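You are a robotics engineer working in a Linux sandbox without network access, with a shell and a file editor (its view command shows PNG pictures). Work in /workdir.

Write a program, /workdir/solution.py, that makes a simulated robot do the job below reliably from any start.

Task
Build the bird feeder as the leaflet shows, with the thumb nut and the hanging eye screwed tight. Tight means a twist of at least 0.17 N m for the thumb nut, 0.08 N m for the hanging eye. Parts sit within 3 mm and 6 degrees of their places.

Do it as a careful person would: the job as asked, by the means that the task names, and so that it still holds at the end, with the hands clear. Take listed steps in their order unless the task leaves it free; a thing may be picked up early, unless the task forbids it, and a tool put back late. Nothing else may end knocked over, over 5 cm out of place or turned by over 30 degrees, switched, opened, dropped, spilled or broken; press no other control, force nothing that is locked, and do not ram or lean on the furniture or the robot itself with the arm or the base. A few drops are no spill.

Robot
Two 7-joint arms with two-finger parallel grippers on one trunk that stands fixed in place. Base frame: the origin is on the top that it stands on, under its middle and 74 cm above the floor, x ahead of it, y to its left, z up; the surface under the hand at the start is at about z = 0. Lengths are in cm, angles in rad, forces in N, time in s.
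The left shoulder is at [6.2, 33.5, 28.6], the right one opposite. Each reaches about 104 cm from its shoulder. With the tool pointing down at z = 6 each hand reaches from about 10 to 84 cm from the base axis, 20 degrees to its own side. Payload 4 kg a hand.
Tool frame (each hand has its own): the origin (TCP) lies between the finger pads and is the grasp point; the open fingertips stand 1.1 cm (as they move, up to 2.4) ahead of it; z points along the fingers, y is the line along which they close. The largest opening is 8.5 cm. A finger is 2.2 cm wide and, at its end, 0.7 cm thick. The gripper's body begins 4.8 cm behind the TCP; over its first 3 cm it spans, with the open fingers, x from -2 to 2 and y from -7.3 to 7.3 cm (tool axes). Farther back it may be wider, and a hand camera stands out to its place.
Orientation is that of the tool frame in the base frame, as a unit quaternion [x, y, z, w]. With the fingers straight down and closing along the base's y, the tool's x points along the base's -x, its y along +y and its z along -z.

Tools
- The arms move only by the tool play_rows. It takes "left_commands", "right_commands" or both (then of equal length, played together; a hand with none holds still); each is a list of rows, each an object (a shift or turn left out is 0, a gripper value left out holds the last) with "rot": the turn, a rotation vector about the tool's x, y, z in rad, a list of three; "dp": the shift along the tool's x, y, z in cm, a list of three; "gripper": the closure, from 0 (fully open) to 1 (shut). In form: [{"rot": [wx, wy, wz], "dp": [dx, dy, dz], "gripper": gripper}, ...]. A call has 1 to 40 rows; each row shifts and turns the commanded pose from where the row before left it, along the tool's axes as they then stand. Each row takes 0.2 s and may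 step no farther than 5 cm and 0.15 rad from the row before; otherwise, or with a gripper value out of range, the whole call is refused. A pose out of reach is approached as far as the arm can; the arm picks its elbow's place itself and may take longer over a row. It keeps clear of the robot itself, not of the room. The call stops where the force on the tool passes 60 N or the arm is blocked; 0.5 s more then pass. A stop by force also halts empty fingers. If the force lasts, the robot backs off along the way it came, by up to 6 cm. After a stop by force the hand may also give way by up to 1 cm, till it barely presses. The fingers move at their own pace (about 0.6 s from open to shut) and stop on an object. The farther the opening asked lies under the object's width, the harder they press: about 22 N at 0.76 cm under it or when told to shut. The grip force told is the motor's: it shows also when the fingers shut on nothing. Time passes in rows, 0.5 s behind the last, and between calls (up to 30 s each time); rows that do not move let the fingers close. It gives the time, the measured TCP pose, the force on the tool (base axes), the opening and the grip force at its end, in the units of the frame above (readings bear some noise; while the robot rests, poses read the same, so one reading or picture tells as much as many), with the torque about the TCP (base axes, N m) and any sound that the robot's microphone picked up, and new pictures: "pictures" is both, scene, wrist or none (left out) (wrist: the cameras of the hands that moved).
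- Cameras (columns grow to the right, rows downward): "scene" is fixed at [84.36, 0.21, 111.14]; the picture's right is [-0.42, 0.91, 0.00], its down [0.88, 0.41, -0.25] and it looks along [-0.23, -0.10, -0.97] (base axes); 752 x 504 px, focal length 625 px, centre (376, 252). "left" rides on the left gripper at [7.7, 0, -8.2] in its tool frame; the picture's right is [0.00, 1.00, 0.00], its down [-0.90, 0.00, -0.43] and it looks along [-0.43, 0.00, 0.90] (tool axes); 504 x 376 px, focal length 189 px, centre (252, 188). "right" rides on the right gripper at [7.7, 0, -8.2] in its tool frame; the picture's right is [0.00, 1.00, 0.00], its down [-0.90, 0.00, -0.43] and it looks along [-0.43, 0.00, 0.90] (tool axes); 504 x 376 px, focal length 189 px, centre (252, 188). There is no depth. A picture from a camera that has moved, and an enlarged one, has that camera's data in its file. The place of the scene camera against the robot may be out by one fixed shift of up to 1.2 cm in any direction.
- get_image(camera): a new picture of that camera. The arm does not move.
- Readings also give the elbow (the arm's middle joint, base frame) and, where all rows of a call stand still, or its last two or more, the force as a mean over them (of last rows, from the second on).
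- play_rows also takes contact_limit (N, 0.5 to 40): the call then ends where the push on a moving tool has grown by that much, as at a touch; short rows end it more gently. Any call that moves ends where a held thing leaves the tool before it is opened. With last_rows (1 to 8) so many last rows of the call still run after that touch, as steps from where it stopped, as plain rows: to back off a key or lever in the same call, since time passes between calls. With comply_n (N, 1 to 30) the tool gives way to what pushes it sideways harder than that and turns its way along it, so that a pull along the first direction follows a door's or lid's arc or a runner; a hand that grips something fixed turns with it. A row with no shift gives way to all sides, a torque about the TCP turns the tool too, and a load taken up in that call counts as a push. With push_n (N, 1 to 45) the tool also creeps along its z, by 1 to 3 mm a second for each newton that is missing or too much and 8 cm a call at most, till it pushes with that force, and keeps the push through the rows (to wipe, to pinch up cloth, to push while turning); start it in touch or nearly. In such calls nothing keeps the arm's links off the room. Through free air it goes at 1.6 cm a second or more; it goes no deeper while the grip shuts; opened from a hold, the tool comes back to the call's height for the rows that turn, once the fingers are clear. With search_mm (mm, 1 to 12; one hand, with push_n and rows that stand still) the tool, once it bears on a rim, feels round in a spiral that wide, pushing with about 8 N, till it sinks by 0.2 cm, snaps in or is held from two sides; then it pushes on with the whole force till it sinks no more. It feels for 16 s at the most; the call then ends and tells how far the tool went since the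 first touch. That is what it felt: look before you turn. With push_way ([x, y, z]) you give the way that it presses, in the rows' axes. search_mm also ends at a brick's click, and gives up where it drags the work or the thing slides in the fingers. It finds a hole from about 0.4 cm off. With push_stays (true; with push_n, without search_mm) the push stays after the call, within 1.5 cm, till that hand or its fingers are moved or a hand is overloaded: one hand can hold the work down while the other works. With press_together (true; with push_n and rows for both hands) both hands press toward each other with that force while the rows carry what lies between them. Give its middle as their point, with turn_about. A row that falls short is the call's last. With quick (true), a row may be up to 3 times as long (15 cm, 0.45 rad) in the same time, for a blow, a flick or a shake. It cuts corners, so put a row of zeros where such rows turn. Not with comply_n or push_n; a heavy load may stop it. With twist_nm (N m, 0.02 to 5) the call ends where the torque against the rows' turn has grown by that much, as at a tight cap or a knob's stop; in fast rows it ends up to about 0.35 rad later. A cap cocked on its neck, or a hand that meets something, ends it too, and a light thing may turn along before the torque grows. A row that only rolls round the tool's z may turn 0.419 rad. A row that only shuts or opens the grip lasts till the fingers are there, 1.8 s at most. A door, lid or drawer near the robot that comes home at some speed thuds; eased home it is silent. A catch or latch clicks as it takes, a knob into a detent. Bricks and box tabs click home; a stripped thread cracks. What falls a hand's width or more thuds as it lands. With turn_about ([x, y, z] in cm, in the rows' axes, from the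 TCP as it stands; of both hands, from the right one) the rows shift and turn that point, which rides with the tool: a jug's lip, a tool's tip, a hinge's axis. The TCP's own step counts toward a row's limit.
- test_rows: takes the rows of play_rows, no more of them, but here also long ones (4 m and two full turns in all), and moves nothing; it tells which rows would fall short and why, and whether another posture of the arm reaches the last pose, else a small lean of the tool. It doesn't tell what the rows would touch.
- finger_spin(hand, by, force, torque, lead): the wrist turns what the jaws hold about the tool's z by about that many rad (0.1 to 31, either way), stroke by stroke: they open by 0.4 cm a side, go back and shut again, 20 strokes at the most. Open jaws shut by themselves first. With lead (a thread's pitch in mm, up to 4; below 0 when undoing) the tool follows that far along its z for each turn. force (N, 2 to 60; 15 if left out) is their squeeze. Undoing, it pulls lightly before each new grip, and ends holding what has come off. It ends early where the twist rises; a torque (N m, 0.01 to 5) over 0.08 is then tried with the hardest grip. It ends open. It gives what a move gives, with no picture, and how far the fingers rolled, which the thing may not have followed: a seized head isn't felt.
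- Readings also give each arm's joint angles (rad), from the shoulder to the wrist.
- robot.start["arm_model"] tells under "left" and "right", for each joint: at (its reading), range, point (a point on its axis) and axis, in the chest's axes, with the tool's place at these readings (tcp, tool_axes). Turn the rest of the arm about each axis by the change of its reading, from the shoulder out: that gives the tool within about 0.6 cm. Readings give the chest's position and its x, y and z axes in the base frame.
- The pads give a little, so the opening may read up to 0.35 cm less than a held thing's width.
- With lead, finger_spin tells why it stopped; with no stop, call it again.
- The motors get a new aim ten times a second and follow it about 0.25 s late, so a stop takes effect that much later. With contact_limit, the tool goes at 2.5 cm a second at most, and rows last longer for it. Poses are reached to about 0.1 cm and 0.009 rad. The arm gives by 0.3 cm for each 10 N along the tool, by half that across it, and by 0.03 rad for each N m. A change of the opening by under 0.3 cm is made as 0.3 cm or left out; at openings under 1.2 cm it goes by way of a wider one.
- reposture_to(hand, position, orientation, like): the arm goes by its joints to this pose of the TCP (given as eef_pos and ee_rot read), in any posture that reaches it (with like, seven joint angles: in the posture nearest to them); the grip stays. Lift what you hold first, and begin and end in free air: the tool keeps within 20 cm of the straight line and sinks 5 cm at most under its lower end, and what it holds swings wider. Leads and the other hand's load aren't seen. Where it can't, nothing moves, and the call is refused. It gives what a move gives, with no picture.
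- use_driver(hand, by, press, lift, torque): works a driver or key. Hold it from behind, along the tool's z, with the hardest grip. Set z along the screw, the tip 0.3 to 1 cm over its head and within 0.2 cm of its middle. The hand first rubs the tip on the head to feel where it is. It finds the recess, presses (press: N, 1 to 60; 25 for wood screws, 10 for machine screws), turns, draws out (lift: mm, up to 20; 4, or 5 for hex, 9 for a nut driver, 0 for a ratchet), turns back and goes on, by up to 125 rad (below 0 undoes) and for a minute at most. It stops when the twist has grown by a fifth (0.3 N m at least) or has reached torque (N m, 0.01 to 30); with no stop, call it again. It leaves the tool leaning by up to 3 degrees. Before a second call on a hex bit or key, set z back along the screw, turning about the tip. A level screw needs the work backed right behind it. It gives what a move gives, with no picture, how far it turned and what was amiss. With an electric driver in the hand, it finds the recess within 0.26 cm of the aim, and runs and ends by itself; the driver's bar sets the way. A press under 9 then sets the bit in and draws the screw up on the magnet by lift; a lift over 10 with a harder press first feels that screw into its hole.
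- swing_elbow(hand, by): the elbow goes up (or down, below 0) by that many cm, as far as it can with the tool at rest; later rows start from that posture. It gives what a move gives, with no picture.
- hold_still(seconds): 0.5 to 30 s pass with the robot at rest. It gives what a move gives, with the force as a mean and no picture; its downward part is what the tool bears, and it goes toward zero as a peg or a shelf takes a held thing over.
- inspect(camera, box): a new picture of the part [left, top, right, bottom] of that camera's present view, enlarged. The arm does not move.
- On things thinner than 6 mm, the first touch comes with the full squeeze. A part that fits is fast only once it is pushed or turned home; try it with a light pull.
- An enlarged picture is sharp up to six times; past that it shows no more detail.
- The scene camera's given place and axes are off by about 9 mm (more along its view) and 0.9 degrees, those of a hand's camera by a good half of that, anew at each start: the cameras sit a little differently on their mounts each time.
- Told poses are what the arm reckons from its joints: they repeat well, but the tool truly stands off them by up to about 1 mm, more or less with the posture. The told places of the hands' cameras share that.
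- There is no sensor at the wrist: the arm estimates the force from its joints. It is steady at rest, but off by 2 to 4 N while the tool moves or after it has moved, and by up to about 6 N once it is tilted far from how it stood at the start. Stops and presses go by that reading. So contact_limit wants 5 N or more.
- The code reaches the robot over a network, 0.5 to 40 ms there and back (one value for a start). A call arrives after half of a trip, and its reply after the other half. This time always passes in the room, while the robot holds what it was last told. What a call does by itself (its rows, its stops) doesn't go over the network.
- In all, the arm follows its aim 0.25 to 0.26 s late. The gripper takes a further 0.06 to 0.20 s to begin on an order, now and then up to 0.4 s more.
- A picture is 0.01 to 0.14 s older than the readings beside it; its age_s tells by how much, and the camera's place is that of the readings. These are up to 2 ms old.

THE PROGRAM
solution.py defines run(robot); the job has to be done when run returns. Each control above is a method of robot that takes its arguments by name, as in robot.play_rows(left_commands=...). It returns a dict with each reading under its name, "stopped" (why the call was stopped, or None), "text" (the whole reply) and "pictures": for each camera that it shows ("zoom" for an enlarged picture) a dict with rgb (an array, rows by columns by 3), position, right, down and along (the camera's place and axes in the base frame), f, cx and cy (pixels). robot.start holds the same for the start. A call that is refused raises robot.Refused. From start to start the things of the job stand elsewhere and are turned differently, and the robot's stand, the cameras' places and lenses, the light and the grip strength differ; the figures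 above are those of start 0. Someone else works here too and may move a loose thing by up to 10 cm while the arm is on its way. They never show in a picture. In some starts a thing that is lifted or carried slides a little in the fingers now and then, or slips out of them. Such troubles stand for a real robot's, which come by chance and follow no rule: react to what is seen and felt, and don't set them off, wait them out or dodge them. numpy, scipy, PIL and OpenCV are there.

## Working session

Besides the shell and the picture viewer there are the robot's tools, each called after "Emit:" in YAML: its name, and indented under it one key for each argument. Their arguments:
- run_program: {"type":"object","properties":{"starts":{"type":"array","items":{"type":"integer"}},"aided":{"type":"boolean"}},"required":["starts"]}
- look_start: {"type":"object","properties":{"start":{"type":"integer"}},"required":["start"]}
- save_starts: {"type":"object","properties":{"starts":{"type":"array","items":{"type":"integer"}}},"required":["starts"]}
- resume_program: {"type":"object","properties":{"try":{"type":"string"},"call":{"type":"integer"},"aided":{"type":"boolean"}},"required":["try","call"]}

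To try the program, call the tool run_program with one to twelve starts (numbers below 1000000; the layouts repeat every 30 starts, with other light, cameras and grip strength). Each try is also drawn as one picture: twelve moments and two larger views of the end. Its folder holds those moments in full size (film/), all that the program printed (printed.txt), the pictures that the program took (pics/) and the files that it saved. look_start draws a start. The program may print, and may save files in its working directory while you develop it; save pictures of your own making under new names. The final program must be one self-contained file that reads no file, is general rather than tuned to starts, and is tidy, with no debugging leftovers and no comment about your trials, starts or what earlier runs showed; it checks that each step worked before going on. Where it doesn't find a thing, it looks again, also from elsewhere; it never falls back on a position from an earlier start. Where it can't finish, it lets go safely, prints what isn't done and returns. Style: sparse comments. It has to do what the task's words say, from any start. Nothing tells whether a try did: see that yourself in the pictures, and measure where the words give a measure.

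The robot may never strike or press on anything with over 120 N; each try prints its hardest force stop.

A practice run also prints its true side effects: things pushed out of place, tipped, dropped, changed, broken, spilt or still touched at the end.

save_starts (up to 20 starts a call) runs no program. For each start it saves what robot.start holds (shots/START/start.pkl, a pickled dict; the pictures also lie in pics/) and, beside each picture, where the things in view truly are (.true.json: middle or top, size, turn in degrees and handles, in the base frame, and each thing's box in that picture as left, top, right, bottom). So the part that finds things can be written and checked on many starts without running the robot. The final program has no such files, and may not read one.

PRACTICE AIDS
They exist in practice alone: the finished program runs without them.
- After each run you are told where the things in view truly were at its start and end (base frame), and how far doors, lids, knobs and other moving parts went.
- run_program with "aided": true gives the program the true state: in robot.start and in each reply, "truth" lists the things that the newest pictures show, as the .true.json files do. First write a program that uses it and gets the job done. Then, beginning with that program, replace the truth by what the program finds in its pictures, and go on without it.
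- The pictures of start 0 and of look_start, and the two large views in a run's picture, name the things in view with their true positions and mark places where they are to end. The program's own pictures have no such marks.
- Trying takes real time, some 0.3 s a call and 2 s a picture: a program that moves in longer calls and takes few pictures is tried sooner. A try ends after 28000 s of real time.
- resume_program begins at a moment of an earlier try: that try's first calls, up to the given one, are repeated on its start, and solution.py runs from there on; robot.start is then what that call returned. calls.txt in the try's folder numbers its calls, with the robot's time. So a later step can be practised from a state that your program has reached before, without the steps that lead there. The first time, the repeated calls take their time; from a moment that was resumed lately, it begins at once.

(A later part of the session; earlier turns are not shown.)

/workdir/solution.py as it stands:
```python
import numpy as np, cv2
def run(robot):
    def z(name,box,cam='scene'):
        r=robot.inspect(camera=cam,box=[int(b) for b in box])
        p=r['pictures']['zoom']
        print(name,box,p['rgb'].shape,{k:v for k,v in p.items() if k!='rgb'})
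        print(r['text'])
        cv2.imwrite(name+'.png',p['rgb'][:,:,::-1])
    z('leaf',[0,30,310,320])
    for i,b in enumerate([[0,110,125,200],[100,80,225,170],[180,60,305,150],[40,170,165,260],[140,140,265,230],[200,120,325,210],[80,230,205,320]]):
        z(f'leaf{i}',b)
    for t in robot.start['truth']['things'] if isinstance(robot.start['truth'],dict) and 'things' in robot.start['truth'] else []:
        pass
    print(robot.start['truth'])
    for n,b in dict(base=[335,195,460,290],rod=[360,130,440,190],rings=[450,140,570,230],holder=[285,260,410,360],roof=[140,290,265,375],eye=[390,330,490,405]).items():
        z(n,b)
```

View /workdir/tmp/a.jpg

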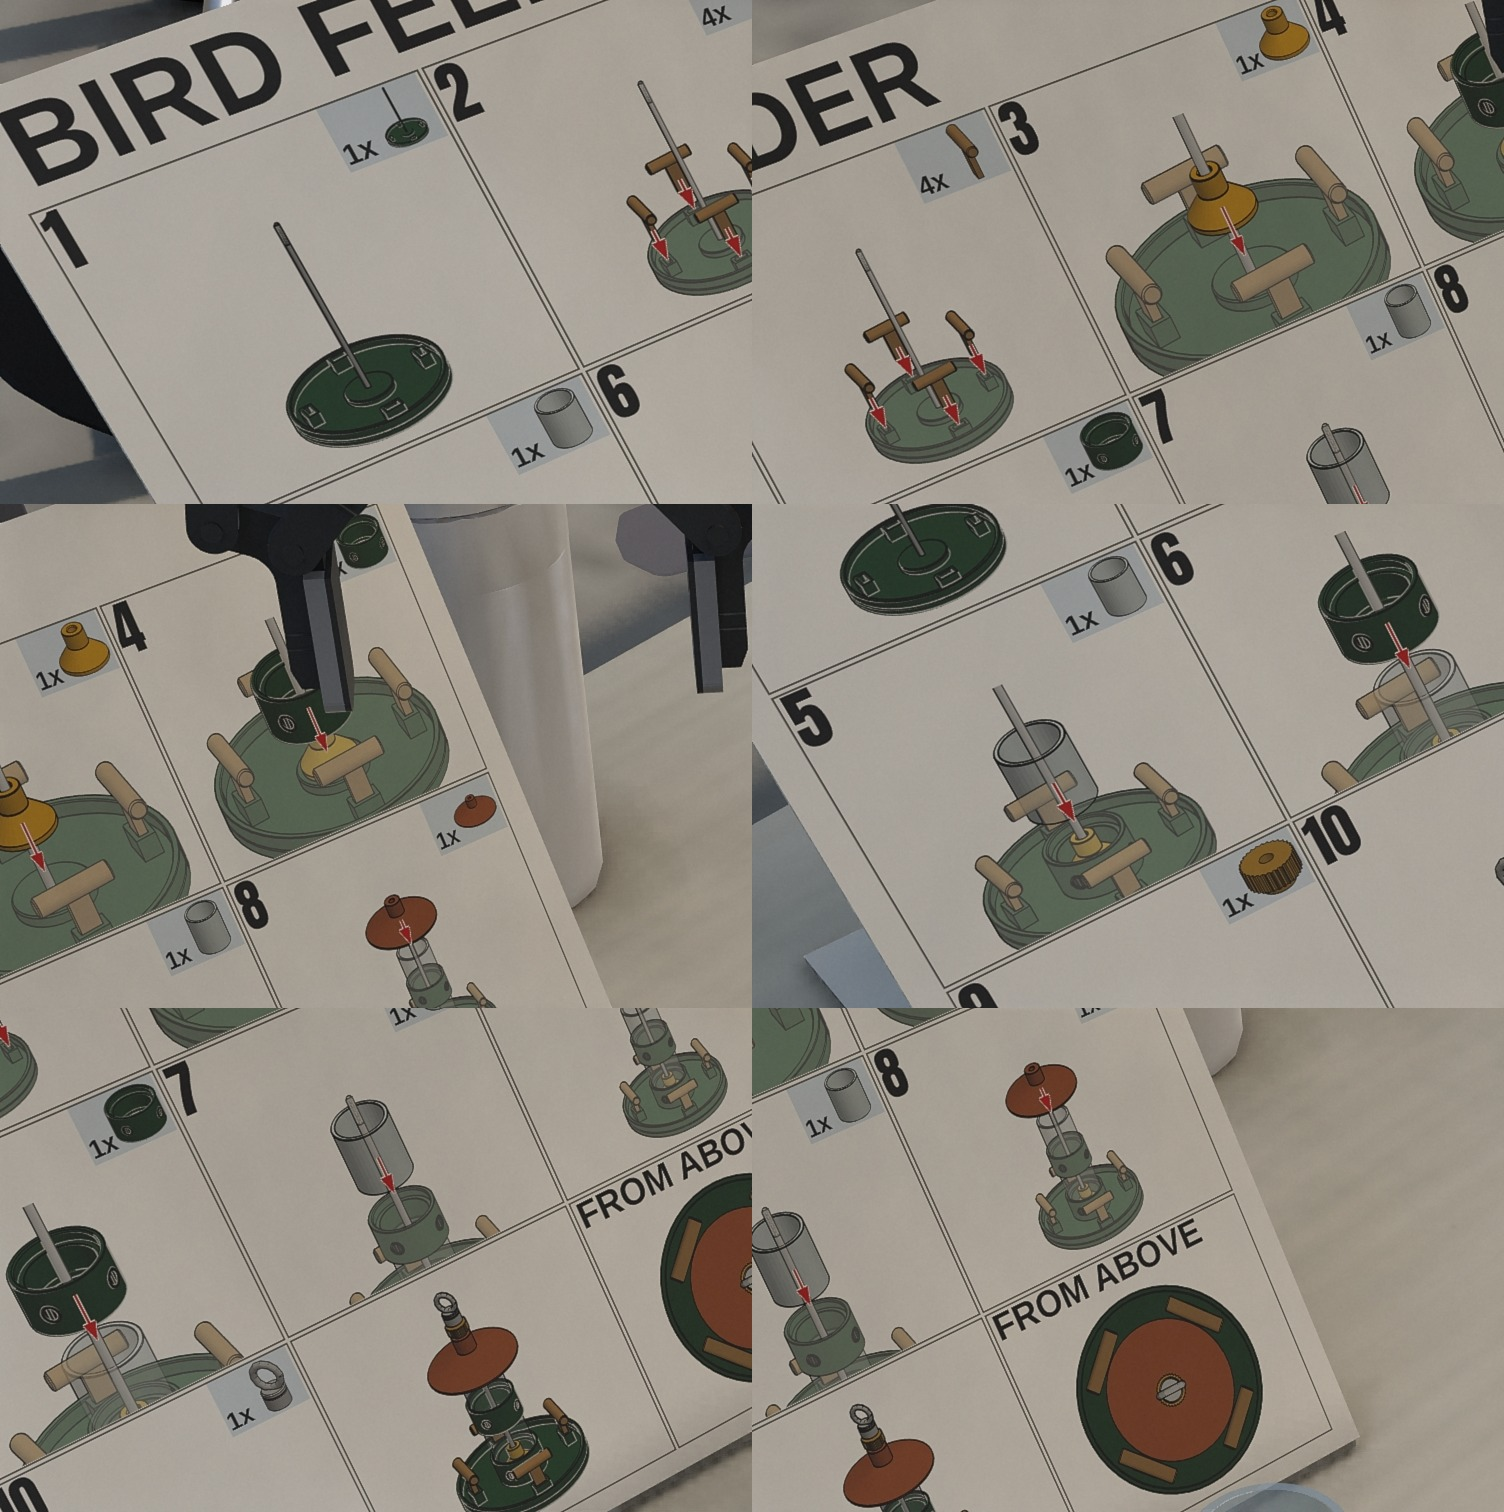

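View /workdir/tmp/b.jpg

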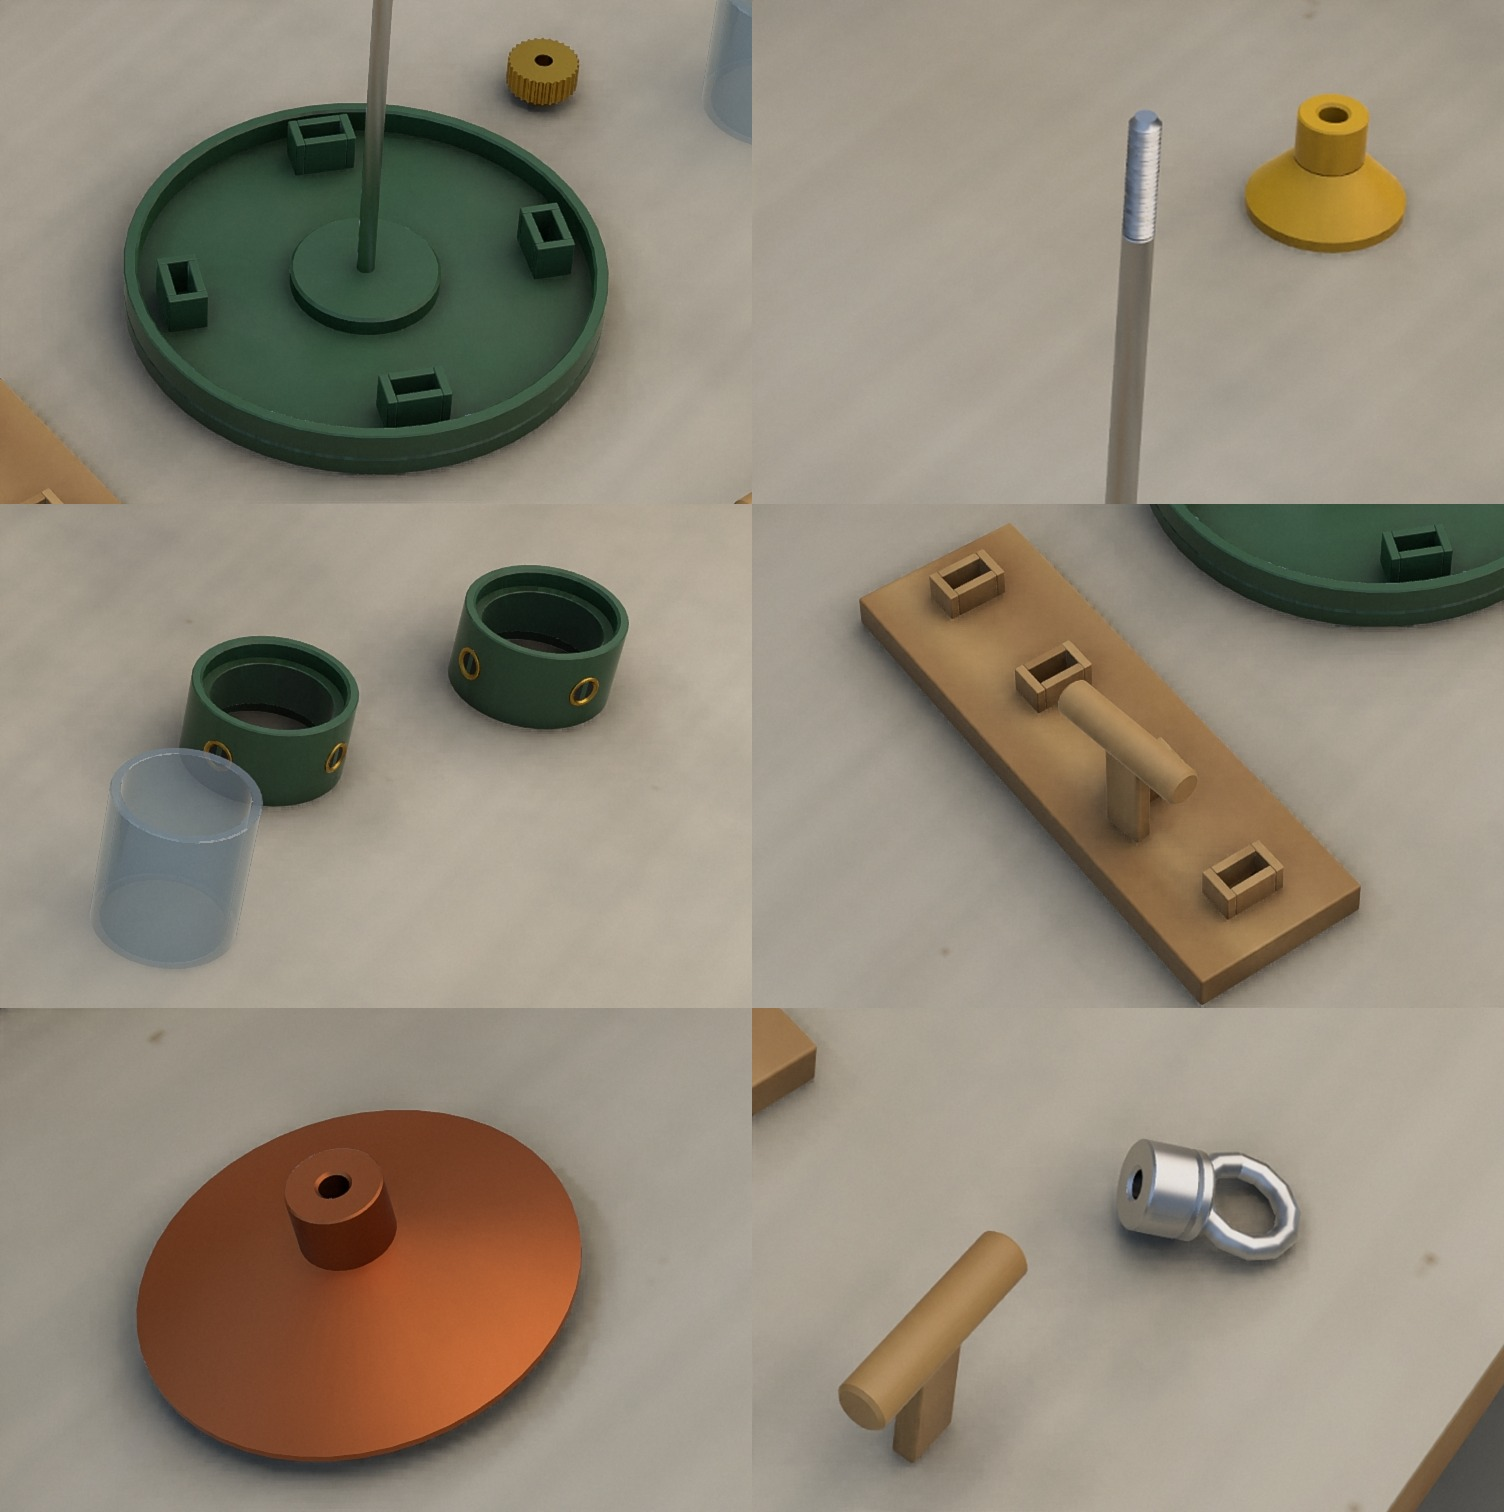

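View /workdir/tmp/c.jpg

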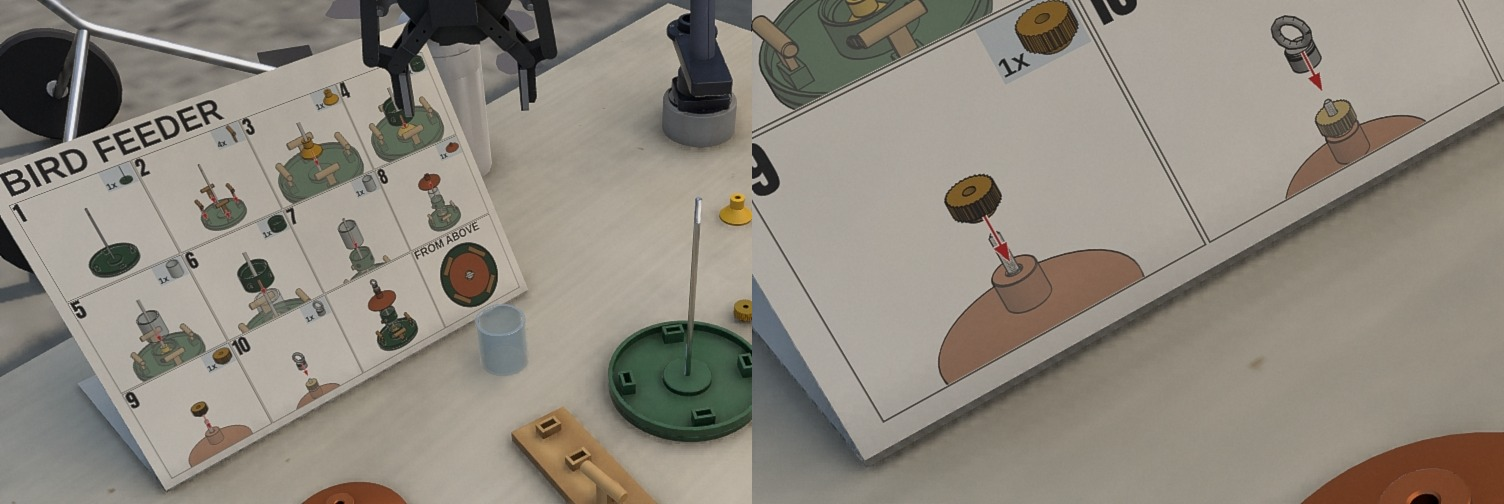

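```bash
cd /workdir; mkdir -p dev; cat > dev/x0.py <<'E'
import numpy as np, cv2, pickle, time
from scipy.spatial.transform import Rotation as Rot
def unit(v): v=np.array(v,float); return v/np.linalg.norm(v)
class Rig:
    def __init__(s,robot): s.r=robot; s.last=robot.start; s.log=[]
    def call(s,name,**k):
        r=getattr(s.r,name)(**k)
        if 'left_eef_pos' in r: s.last=r
        s.log.append((name,k,r)); return r
    def pose(s,h): return np.array(s.last[h+'_eef_pos']),Rot.from_quat(s.last[h+'_ee_rot']).as_matrix()
    def rows(s,p0,R0,p,R,step=4.5,turn=.14,grip=None):
        w=Rot.from_matrix(R0.T@R).as_rotvec()
        n=max(1,int(np.ceil(max(np.linalg.norm(p-p0)/step,np.linalg.norm(w)/turn))))
        out=[];Rc=R0
        for i in range(n):
            out.append(dict(dp=(Rc.T@(p-p0)/n).tolist(),rot=(w/n).tolist()))
            if grip is not None: out[-1]['gripper']=grip
            Rc=Rc@Rot.from_rotvec(w/n).as_matrix()
        return out
    def move(s,h,p,R=None,step=4.5,turn=.14,grip=None,**k):
        p0,R0=s.pose(h); p=np.array(p,float)
        if R is None: R=R0
        rows=s.rows(p0,R0,p,R,step,turn,grip)
        for i in range(0,len(rows),40):
            r=s.call('play_rows',**{h+'_commands':rows[i:i+40]},**k)
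            if r['stopped']: break
        p1,R1=s.pose(h)
        print('move',h,np.round(p,2),'err',np.round(p1-p,2),np.round(Rot.from_matrix(R1@R.T).as_rotvec(),4),'F',r[h+'_force'],'gap',r[h+'_finger_gap'],'q',r[h+'_joint angles'],'t',r['time'],r['stopped'])
        return r
    def grip(s,h,g,**k):
        r=s.call('play_rows',**{h+'_commands':[dict(gripper=g)]},**k)
        print('grip',h,g,r[h+'_finger_gap'],r[h+'_finger_force'],r[h+'_eef_pos'],r[h+'_force'],r['time'])
        return r
    def zoom(s,cam,base,P,rad,name=None):
        d=np.array(P)-base['position']; z=d@base['along']
        u=base['cx']+base['f']*(d@base['right'])/z; v=base['cy']+base['f']*(d@base['down'])/z
        h=base['f']*rad/z; H,W=base['rgb'].shape[:2]
        r=s.call('inspect',camera=cam,box=[int(max(0,u-h*W/H)),int(max(0,v-h)),int(min(W,u+h*W/H)),int(min(H,v+h))])
        p=r['pictures']['zoom']
        if name: 
            pickle.dump((p,{k:v for k,v in s.last.items() if k not in('pictures',)}),open(name+'.pkl','wb'))
        return p
    def pic(s,cam,name=None):
        p=s.call('get_image',camera=cam)['pictures'][cam]
        if name: pickle.dump((p,{k:v for k,v in s.last.items() if k not in('pictures',)}),open(name+'.pkl','wb'))
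        return p
def frame(z,y):
    z=unit(z); y=unit(np.array(y)-z*(z@y)); return np.column_stack([np.cross(y,z),y,z])
def tilt(yaw,t):
    return Rot.from_euler('z',yaw,degrees=True).as_matrix()@Rot.from_euler('y',-t,degrees=True).as_matrix()@np.diag([-1.,1,-1])
E
cat dev/x0.py > solution.py; cat >> solution.py <<'E'
def run(robot):
    g=Rig(robot); sc=robot.start['pictures']['scene']
    P=np.array([58,12,28.])
    ray=unit(P+[0,0,10]-sc['position'])
    g.move('right',[40,-45,45])
    # front view
    side=unit(np.cross(ray,[0,0,1.])); dn=np.cross(ray,side); dn*=-np.sign(dn[2])
    R=frame(dn,side if side[1]>0 else -side)
    r=g.move('left',P,R); print(r['text'])
    g.zoom('scene',sc,P-R[:,2]*11,15,'g_front')
    g.grip('left',1.0)
    g.zoom('scene',sc,P-R[:,2]*5,9,'g_front_shut')
    g.pic('left','l_shut')
    for c in (0.9,0.8,0.7,0.6,0.5,0.4,0.3,0.2,0.1,0.): g.grip('left',c)
    g.grip('left',0.4)
    g.zoom('scene',sc,P-R[:,2]*5,9,'g_front_mid')
    R2=R@Rot.from_euler('z',90,degrees=True).as_matrix()
    g.move('left',P,R2)
    g.zoom('scene',sc,P-R[:,2]*11,15,'g_side')
    R2=R@Rot.from_euler('z',180,degrees=True).as_matrix()
    g.move('left',P,R2)
    g.zoom('scene',sc,P-R[:,2]*11,15,'g_back')
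    R2=R@Rot.from_euler('z',90,degrees=True).as_matrix()
    g.move('left',P,R2)
    g.zoom('scene',sc,P-R[:,2]*5,9,'g_side2')
    print(g.log[-1][2].keys())
    print(robot.test_rows(left_commands=[dict(dp=[0,0,50])]))
E
```

```text
(no output)
```

Emit:
run_program:
  starts: [1]

```text
start 1: the program ran to its end; ended at 20 s after 25 calls; force stops 0; side effects: none; picture: runs/005_start1/film.png
truly, at the start (base frame, cm): feeder base middle [49.7, -10.1, 11.3], turned 140.0 degrees; perch middle [63.1, 0.8, 2.3], turned -61.0 degrees; perch middle [82.4, -33.8, 2.3], turned -155.0 degrees; perch middle [65.8, -20.3, 3.5], turned -144.0 degrees; perch middle [78.4, -12.9, 2.3], turned 132.0 degrees; seed cone middle [21.1, 0.9, 1.4], turned 28.0 degrees; port ring middle [33.1, 12.1, 1.6], turned -143.0 degrees; seed tube middle [43.7, -28.3, 2.8], turned 136.0 degrees; port ring middle [29.9, 23.3, 1.6], turned -75.0 degrees; seed tube middle [41.6, 6.1, 2.8], turned 128.0 degrees; feeder roof middle [64.9, -42.6, 2.3], turned -79.0 degrees; thumb nut middle [40.0, -2.0, 0.8], turned 122.0 degrees; hanging eye middle [73.9, -5.5, 0.8], turned 173.0 degrees; leaflet middle [37.8, -47.8, 13.3], turned 126.0 degrees; perch holder middle [62.1, -20.8, 1.1], turned 119.0 degrees
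truly, at the end (base frame, cm): feeder base middle [49.7, -10.1, 11.3], turned 140.0 degrees; perch middle [63.1, 0.8, 2.3], turned -61.0 degrees; perch middle [82.4, -33.8, 2.3], turned -155.0 degrees; perch middle [65.8, -20.3, 3.5], turned -144.0 degrees; perch middle [78.4, -12.9, 2.3], turned 132.0 degrees; seed cone middle [21.1, 0.9, 1.4], turned 28.0 degrees; port ring middle [33.1, 12.1, 1.6], turned -143.0 degrees; seed tube middle [43.7, -28.3, 2.8], turned 136.0 degrees; port ring middle [29.9, 23.3, 1.6], turned -75.0 degrees; seed tube middle [41.6, 6.1, 2.8], turned 128.0 degrees; feeder roof middle [64.9, -42.6, 2.3], turned -79.0 degrees; thumb nut middle [40.0, -2.0, 0.8], turned 122.0 degrees; hanging eye middle [73.9, -5.5, 0.8], turned 173.0 degrees; leaflet middle [37.8, -47.8, 13.3], turned 126.0 degrees; perch holder middle [62.1, -20.8, 1.1], turned 119.0 degrees
s: [58.04, 11.98, 28.03]
left_ee_rot: [0.262, 0.941, -0.057, 0.206]
left_force: [0.8, 0.9, -3.3]
left_moment: [-0.22, -0.07, -0.18]
left_finger_gap: 8.51
left_finger_force: 0.1
left_joint angles: [-0.141, 0.436, -0.698, 1.597, 0.34, 0.787, 3.046]
left_elbow: [23.19, 36.11, 66.89]
right_eef_pos: [39.99, -45.03, 44.98]
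right_ee_rot: [0.001, 1.0, 0.0, 0.001]
right_force: [0.7, 0.7, -1.5]
right_moment: [-0.19, 0.24, 0.1]
right_finger_gap: 8.51
right_finger_force: 0.0
right_joint angles: [-1.237, 0.546, -1.71, 1.244, 0.579, 1.918, 2.866]
right_elbow: [11.8, -53.59, 64.81]
left joints allow a turn about the tool's z of: [0.524, -6.283]
chest position: [0.02, 0.0, 28.57]
chest axes: [[1.0, 0.0, 0.0], [0.0, 1.0, 0.0], [0.0, 0.0, 1.0]]
grip left 1.0 0.0 19.4 [58.04, 12.01, 28.06] [0.5, 1.2, -3.0] 4.5
grip left 0.9 0.8 0.1 [58.04, 12.01, 28.05] [0.4, 1.2, -3.0] 6.0
grip left 0.8 1.67 0.1 [58.04, 12.01, 28.05] [0.5, 1.3, -3.0] 7.1
grip left 0.7 2.6 0.0 [58.04, 12.01, 28.05] [0.4, 1.2, -3.0] 8.1
grip left 0.6 3.4 0.0 [58.04, 12.02, 28.05] [0.5, 1.2, -3.0] 9.0
grip left 0.5 4.28 0.0 [58.04, 12.01, 28.05] [0.4, 1.2, -3.0] 9.9
grip left 0.4 5.11 0.1 [58.04, 12.01, 28.05] [0.4, 1.3, -2.9] 10.8
grip left 0.3 6.0 0.0 [58.04, 12.01, 28.05] [0.4, 1.1, -2.9] 11.8
grip left 0.2 6.8 0.1 [58.04, 12.01, 28.04] [0.5, 1.2, -2.8] 12.9
grip left 0.1 7.71 0.1 [58.04, 12.01, 28.04] [0.5, 1.2, -2.9] 13.8
grip left 0.0 8.51 0.1 [58.04, 12.01, 28.04] [0.4, 1.2, -2.9] 14.8
grip left 0.4 5.11 0.1 [58.04, 12.01, 28.04] [0.4, 1.1, -3.0] 15.9
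move left [58. 12. 28.] err [-0.05  0.02  0.  ] [-0.3064  0.1801  0.7683] F [0.8, 0.7, -1.7] gap 5.11 q [-0.272, 1.321, -2.135, 1.6, 1.623, 1.824, 3.063] t 18.5 None
move left [58. 12. 28.] err [-0.07  0.    0.  ] [-0.8718  0.5213  2.1935] F [0.7, 0.7, -1.6] gap 5.11 q [-0.272, 1.321, -2.135, 1.6, 1.621, 1.824, 3.063] t 19.3 None
move left [58. 12. 28.] err [-0.07  0.   -0.01] [-0.3064  0.1801  0.7683] F [0.8, 0.8, -1.5] gap 5.11 q [-0.272, 1.321, -2.135, 1.6, 1.621, 1.824, 3.063] t 20.1 None
dict_keys(['stopped', 'text', '3.73 times; it has an f, cx and cy of its own', 'pictures'])
{'stopped': None, 'text': 'left hand would fall short: row 1 (row 1: joint 7 at its end (1 is at the shoulder); short by 20.9 cm and 0.0 rad; another posture of the arm reaches the last pose)', 'left hand would fall short': 'row 1 (row 1: joint 7 at its end (1 is at the shoulder); short by 20.9 cm and 0.0 rad; another posture of the arm reaches the last pose)', 'pictures': {}}
```

```bash
cd /workdir; cat > dev/gv.py <<'E'
import pickle,sys,numpy as np,cv2
from scipy.spatial.transform import Rotation as Rot
def proj(p,P):
    d=np.atleast_2d(P)-p['position']; z=d@p['along']
    return np.c_[p['cx']+p['f']*(d@p['right'])/z,p['cy']+p['f']*(d@p['down'])/z]
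def grid(fn,ax,h='left'):
    p,r=pickle.load(open(fn,'rb')); im=p['rgb'][:,:,::-1].copy()
    im=(255*(im/255.)**0.6).astype(np.uint8)
    T=np.array(r[h+'_eef_pos']); R=Rot.from_quat(r[h+'_ee_rot']).as_matrix()
    for a in range(-12,13,2):
        for z in range(-26,5,2):
            u=proj(p,T+R[:,ax]*a+R[:,2]*z)[0]
            cv2.circle(im,tuple(int(x) for x in u),3 if a==0 and z==0 else 1,(0,0,255) if a>0 else (0,255,0) if a==0 else (255,255,0),-1)
    return im
if __name__=='__main__':
    d=sys.argv[1]
    a=[grid(f'{d}/{n.split(":")[0]}.pkl',int(n.split(":")[1])) for n in sys.argv[2:]]
    cv2.imwrite('tmp/a.jpg',np.vstack([np.hstack(a[i:i+2]) for i in range(0,len(a),2)]),[1,90])
E
python3 dev/gv.py runs/005_start1 g_front:1 g_front_shut:1 g_front_mid:1 g_side:0; head -5 runs/005_start1/printed.txt
```

```text
move right [ 40. -45.  45.] err [-0.01 -0.02  0.02] [ 0.004 -0.004  0.002] F [0.7, 0.9, -2.1] gap 8.51 q [-1.243, 0.548, -1.714, 1.244, 0.578, 1.916, 2.866] t 1.6 None
move left [58. 12. 28.] err [ 0.04 -0.02  0.03] [ 0.0012  0.0007 -0.0019] F [0.8, 0.9, -3.3] gap 8.51 q [-0.141, 0.436, -0.698, 1.597, 0.34, 0.787, 3.046] t 3.1 None
time: 3.1
left_eef_pos: [58.04, 11.98, 28.03]
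left_ee_rot: [0.262, 0.941, -0.057, 0.206]
```

View /workdir/tmp/a.jpg

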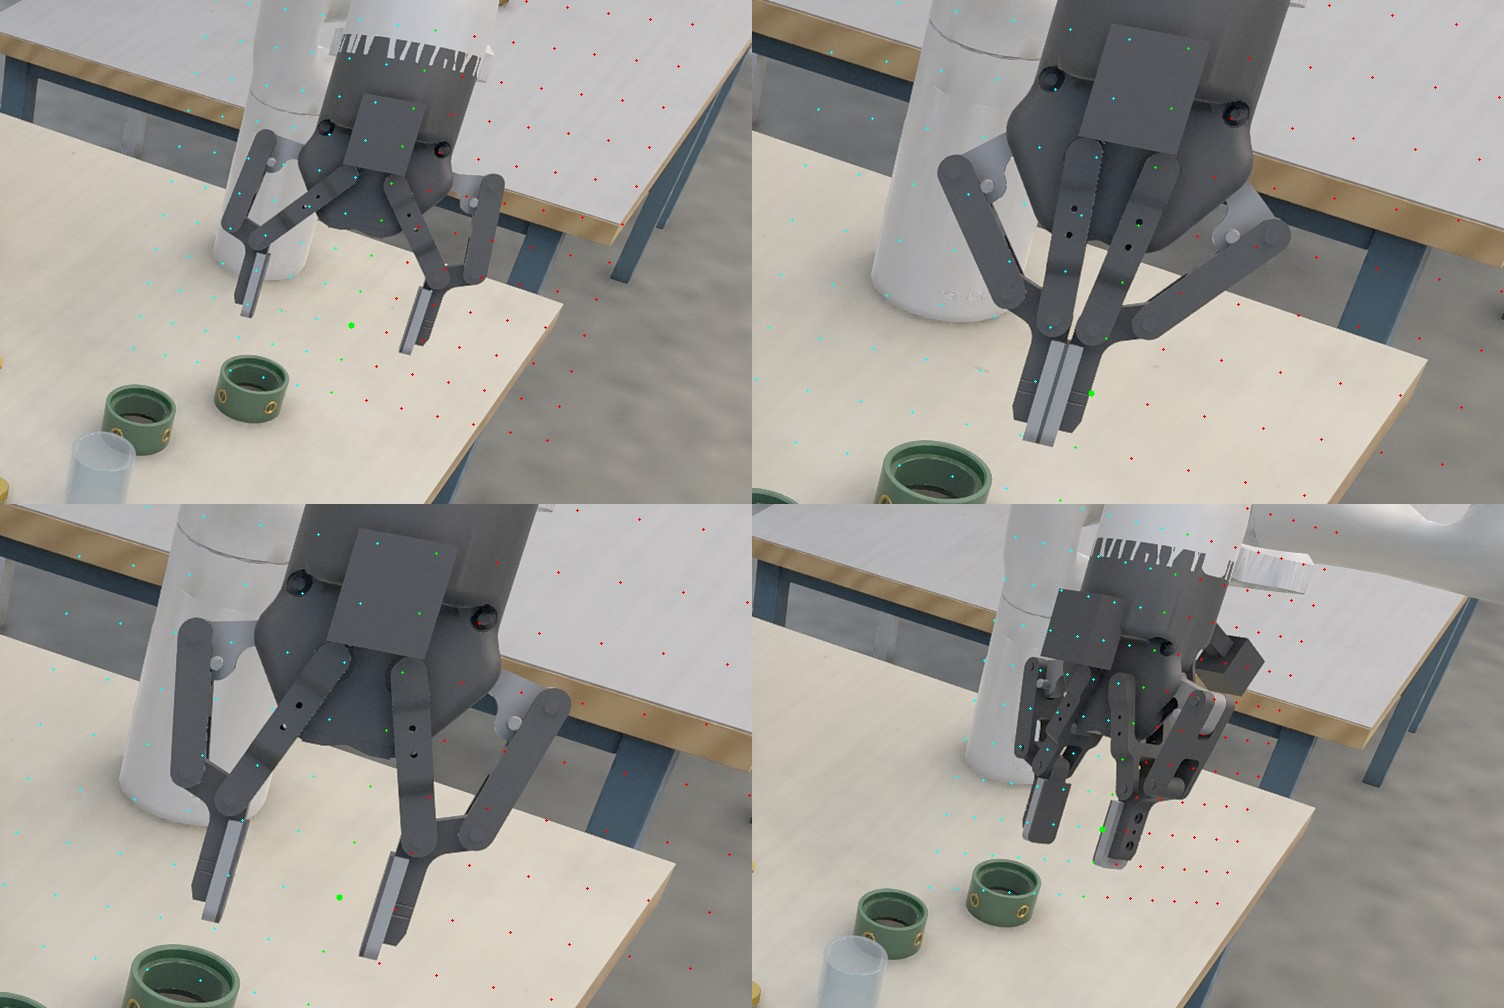

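```bash
cd /workdir; cat dev/x0.py > solution.py; cat >> solution.py <<'E'
def run(robot):
    g=Rig(robot); sc=robot.start['pictures']['scene']
    P=np.array([62,5,32.])
    ray=unit(P+[0,0,10]-sc['position'])
    g.move('right',[40,-45,45])
    side=unit(np.cross(ray,[0,0,1.])); dn=np.cross(ray,side); dn*=-np.sign(dn[2])
    R=frame(dn,side if side[1]>0 else -side)
    R2=R@Rot.from_euler('z',-90,degrees=True).as_matrix()
    g.move('left',P,R2)
    g.zoom('scene',sc,P-R[:,2]*13,17,'g_side')
    g.grip('left',1.0)
    g.zoom('scene',sc,P-R[:,2]*6,10,'g_side2')
    R2=R@Rot.from_euler('z',-179,degrees=True).as_matrix()
    g.move('left',P,R2)
    g.zoom('scene',sc,P-R[:,2]*13,17,'g_back')
    g.grip('left',0.)
    g.move('left',[50,10,30],tilt(-30,40))
    g.pic('left','l')
    g.zoom('scene',sc,[45,12,40],25,'g_tilt')
E
```

```text
(no output)
```

Emit:
run_program:
  starts: [1]

```text
start 1: the program ran to its end; ended at 15 s after 11 calls; force stops 0; side effects: none; picture: runs/006_start1/film.png
truly, at the start (base frame, cm): feeder base middle [49.7, -10.1, 11.3], turned 140.0 degrees; perch middle [63.1, 0.8, 2.3], turned -61.0 degrees; perch middle [82.4, -33.8, 2.3], turned -155.0 degrees; perch middle [65.8, -20.3, 3.5], turned -144.0 degrees; perch middle [78.4, -12.9, 2.3], turned 132.0 degrees; seed cone middle [21.1, 0.9, 1.4], turned 28.0 degrees; port ring middle [33.1, 12.1, 1.6], turned -143.0 degrees; seed tube middle [43.7, -28.3, 2.8], turned 136.0 degrees; port ring middle [29.9, 23.3, 1.6], turned -75.0 degrees; seed tube middle [41.6, 6.1, 2.8], turned 128.0 degrees; feeder roof middle [64.9, -42.6, 2.3], turned -79.0 degrees; thumb nut middle [40.0, -2.0, 0.8], turned 122.0 degrees; hanging eye middle [73.9, -5.5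, 0.8], turned 173.0 degrees; leaflet middle [37.8, -47.8, 13.3], turned 126.0 degrees; perch holder middle [62.1, -20.8, 1.1], turned 119.0 degrees
truly, at the end (base frame, cm): feeder base middle [49.7, -10.1, 11.3], turned 140.0 degrees; perch middle [63.1, 0.8, 2.3], turned -61.0 degrees; perch middle [82.4, -33.8, 2.3], turned -155.0 degrees; perch middle [65.8, -20.3, 3.5], turned -144.0 degrees; perch middle [78.4, -12.9, 2.3], turned 132.0 degrees; seed cone middle [21.1, 0.9, 1.4], turned 28.0 degrees; port ring middle [33.1, 12.1, 1.6], turned -143.0 degrees; seed tube middle [43.7, -28.3, 2.8], turned 136.0 degrees; port ring middle [29.9, 23.3, 1.6], turned -75.0 degrees; seed tube middle [41.6, 6.1, 2.8], turned 128.0 degrees; feeder roof middle [64.9, -42.6, 2.3], turned -79.0 degrees; thumb nut middle [40.0, -2.0, 0.8], turned 122.0 degrees; hanging eye middle [73.9, -5.5, 0.8], turned 173.0 degrees; leaflet middle [37.8, -47.8, 13.3], turned 126.0 degrees; perch holder middle [62.1, -20.8, 1.1], turned 119.0 degrees
move right [ 40. -45.  45.] err [ 0.03 -0.01  0.04] [ 0.004 -0.004  0.002] F [0.6, 1.3, -1.9] gap 8.51 q [-1.241, 0.548, -1.712, 1.243, 0.578, 1.916, 2.866] t 1.5 None
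move left [62.  5. 32.] err [ 0.01 -0.06 -0.01] [-0.0001  0.0041  0.0025] F [-0.1, 0.9, -1.5] gap 8.51 q [0.333, 0.485, -0.211, 1.278, 0.127, 0.97, 1.499] t 3.9 None
grip left 1.0 0.0 17.1 [61.99, 4.98, 32.0] [-0.9, 0.1, -1.2] 5.2
move left [62.  5. 32.] err [ 0.   -0.01 -0.01] [ 0.0009  0.0012 -0.0012] F [1.1, -0.6, -2.5] gap 0.0 q [0.531, 0.469, 0.12, 1.29, -0.089, 0.967, 0.101] t 8.4 None
grip left 0.0 8.51 0.1 [61.99, 4.98, 32.02] [1.2, -0.6, -2.6] 9.8
move left [50. 10. 30.] err [ 0.    0.   -0.02] [-0.0039  0.0013 -0.0035] F [1.2, -1.1, -2.0] gap 8.51 q [1.159, 0.079, 0.773, 2.079, -0.417, 0.337, -2.676] t 14.9 None
```

```bash
cd /workdir; python3 dev/gv.py runs/006_start1 g_side:0 g_side2:0 g_back:1 g_tilt:0; cat runs/006_start1/printed.txt
```

```text
move right [ 40. -45.  45.] err [ 0.03 -0.01  0.04] [ 0.004 -0.004  0.002] F [0.6, 1.3, -1.9] gap 8.51 q [-1.241, 0.548, -1.712, 1.243, 0.578, 1.916, 2.866] t 1.5 None
move left [62.  5. 32.] err [ 0.01 -0.06 -0.01] [-0.0001  0.0041  0.0025] F [-0.1, 0.9, -1.5] gap 8.51 q [0.333, 0.485, -0.211, 1.278, 0.127, 0.97, 1.499] t 3.9 None
grip left 1.0 0.0 17.1 [61.99, 4.98, 32.0] [-0.9, 0.1, -1.2] 5.2
move left [62.  5. 32.] err [ 0.   -0.01 -0.01] [ 0.0009  0.0012 -0.0012] F [1.1, -0.6, -2.5] gap 0.0 q [0.531, 0.469, 0.12, 1.29, -0.089, 0.967, 0.101] t 8.4 None
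grip left 0.0 8.51 0.1 [61.99, 4.98, 32.02] [1.2, -0.6, -2.6] 9.8
move left [50. 10. 30.] err [ 0.    0.   -0.02] [-0.0039  0.0013 -0.0035] F [1.2, -1.1, -2.0] gap 8.51 q [1.159, 0.079, 0.773, 2.079, -0.417, 0.337, -2.676] t 14.9 None
```

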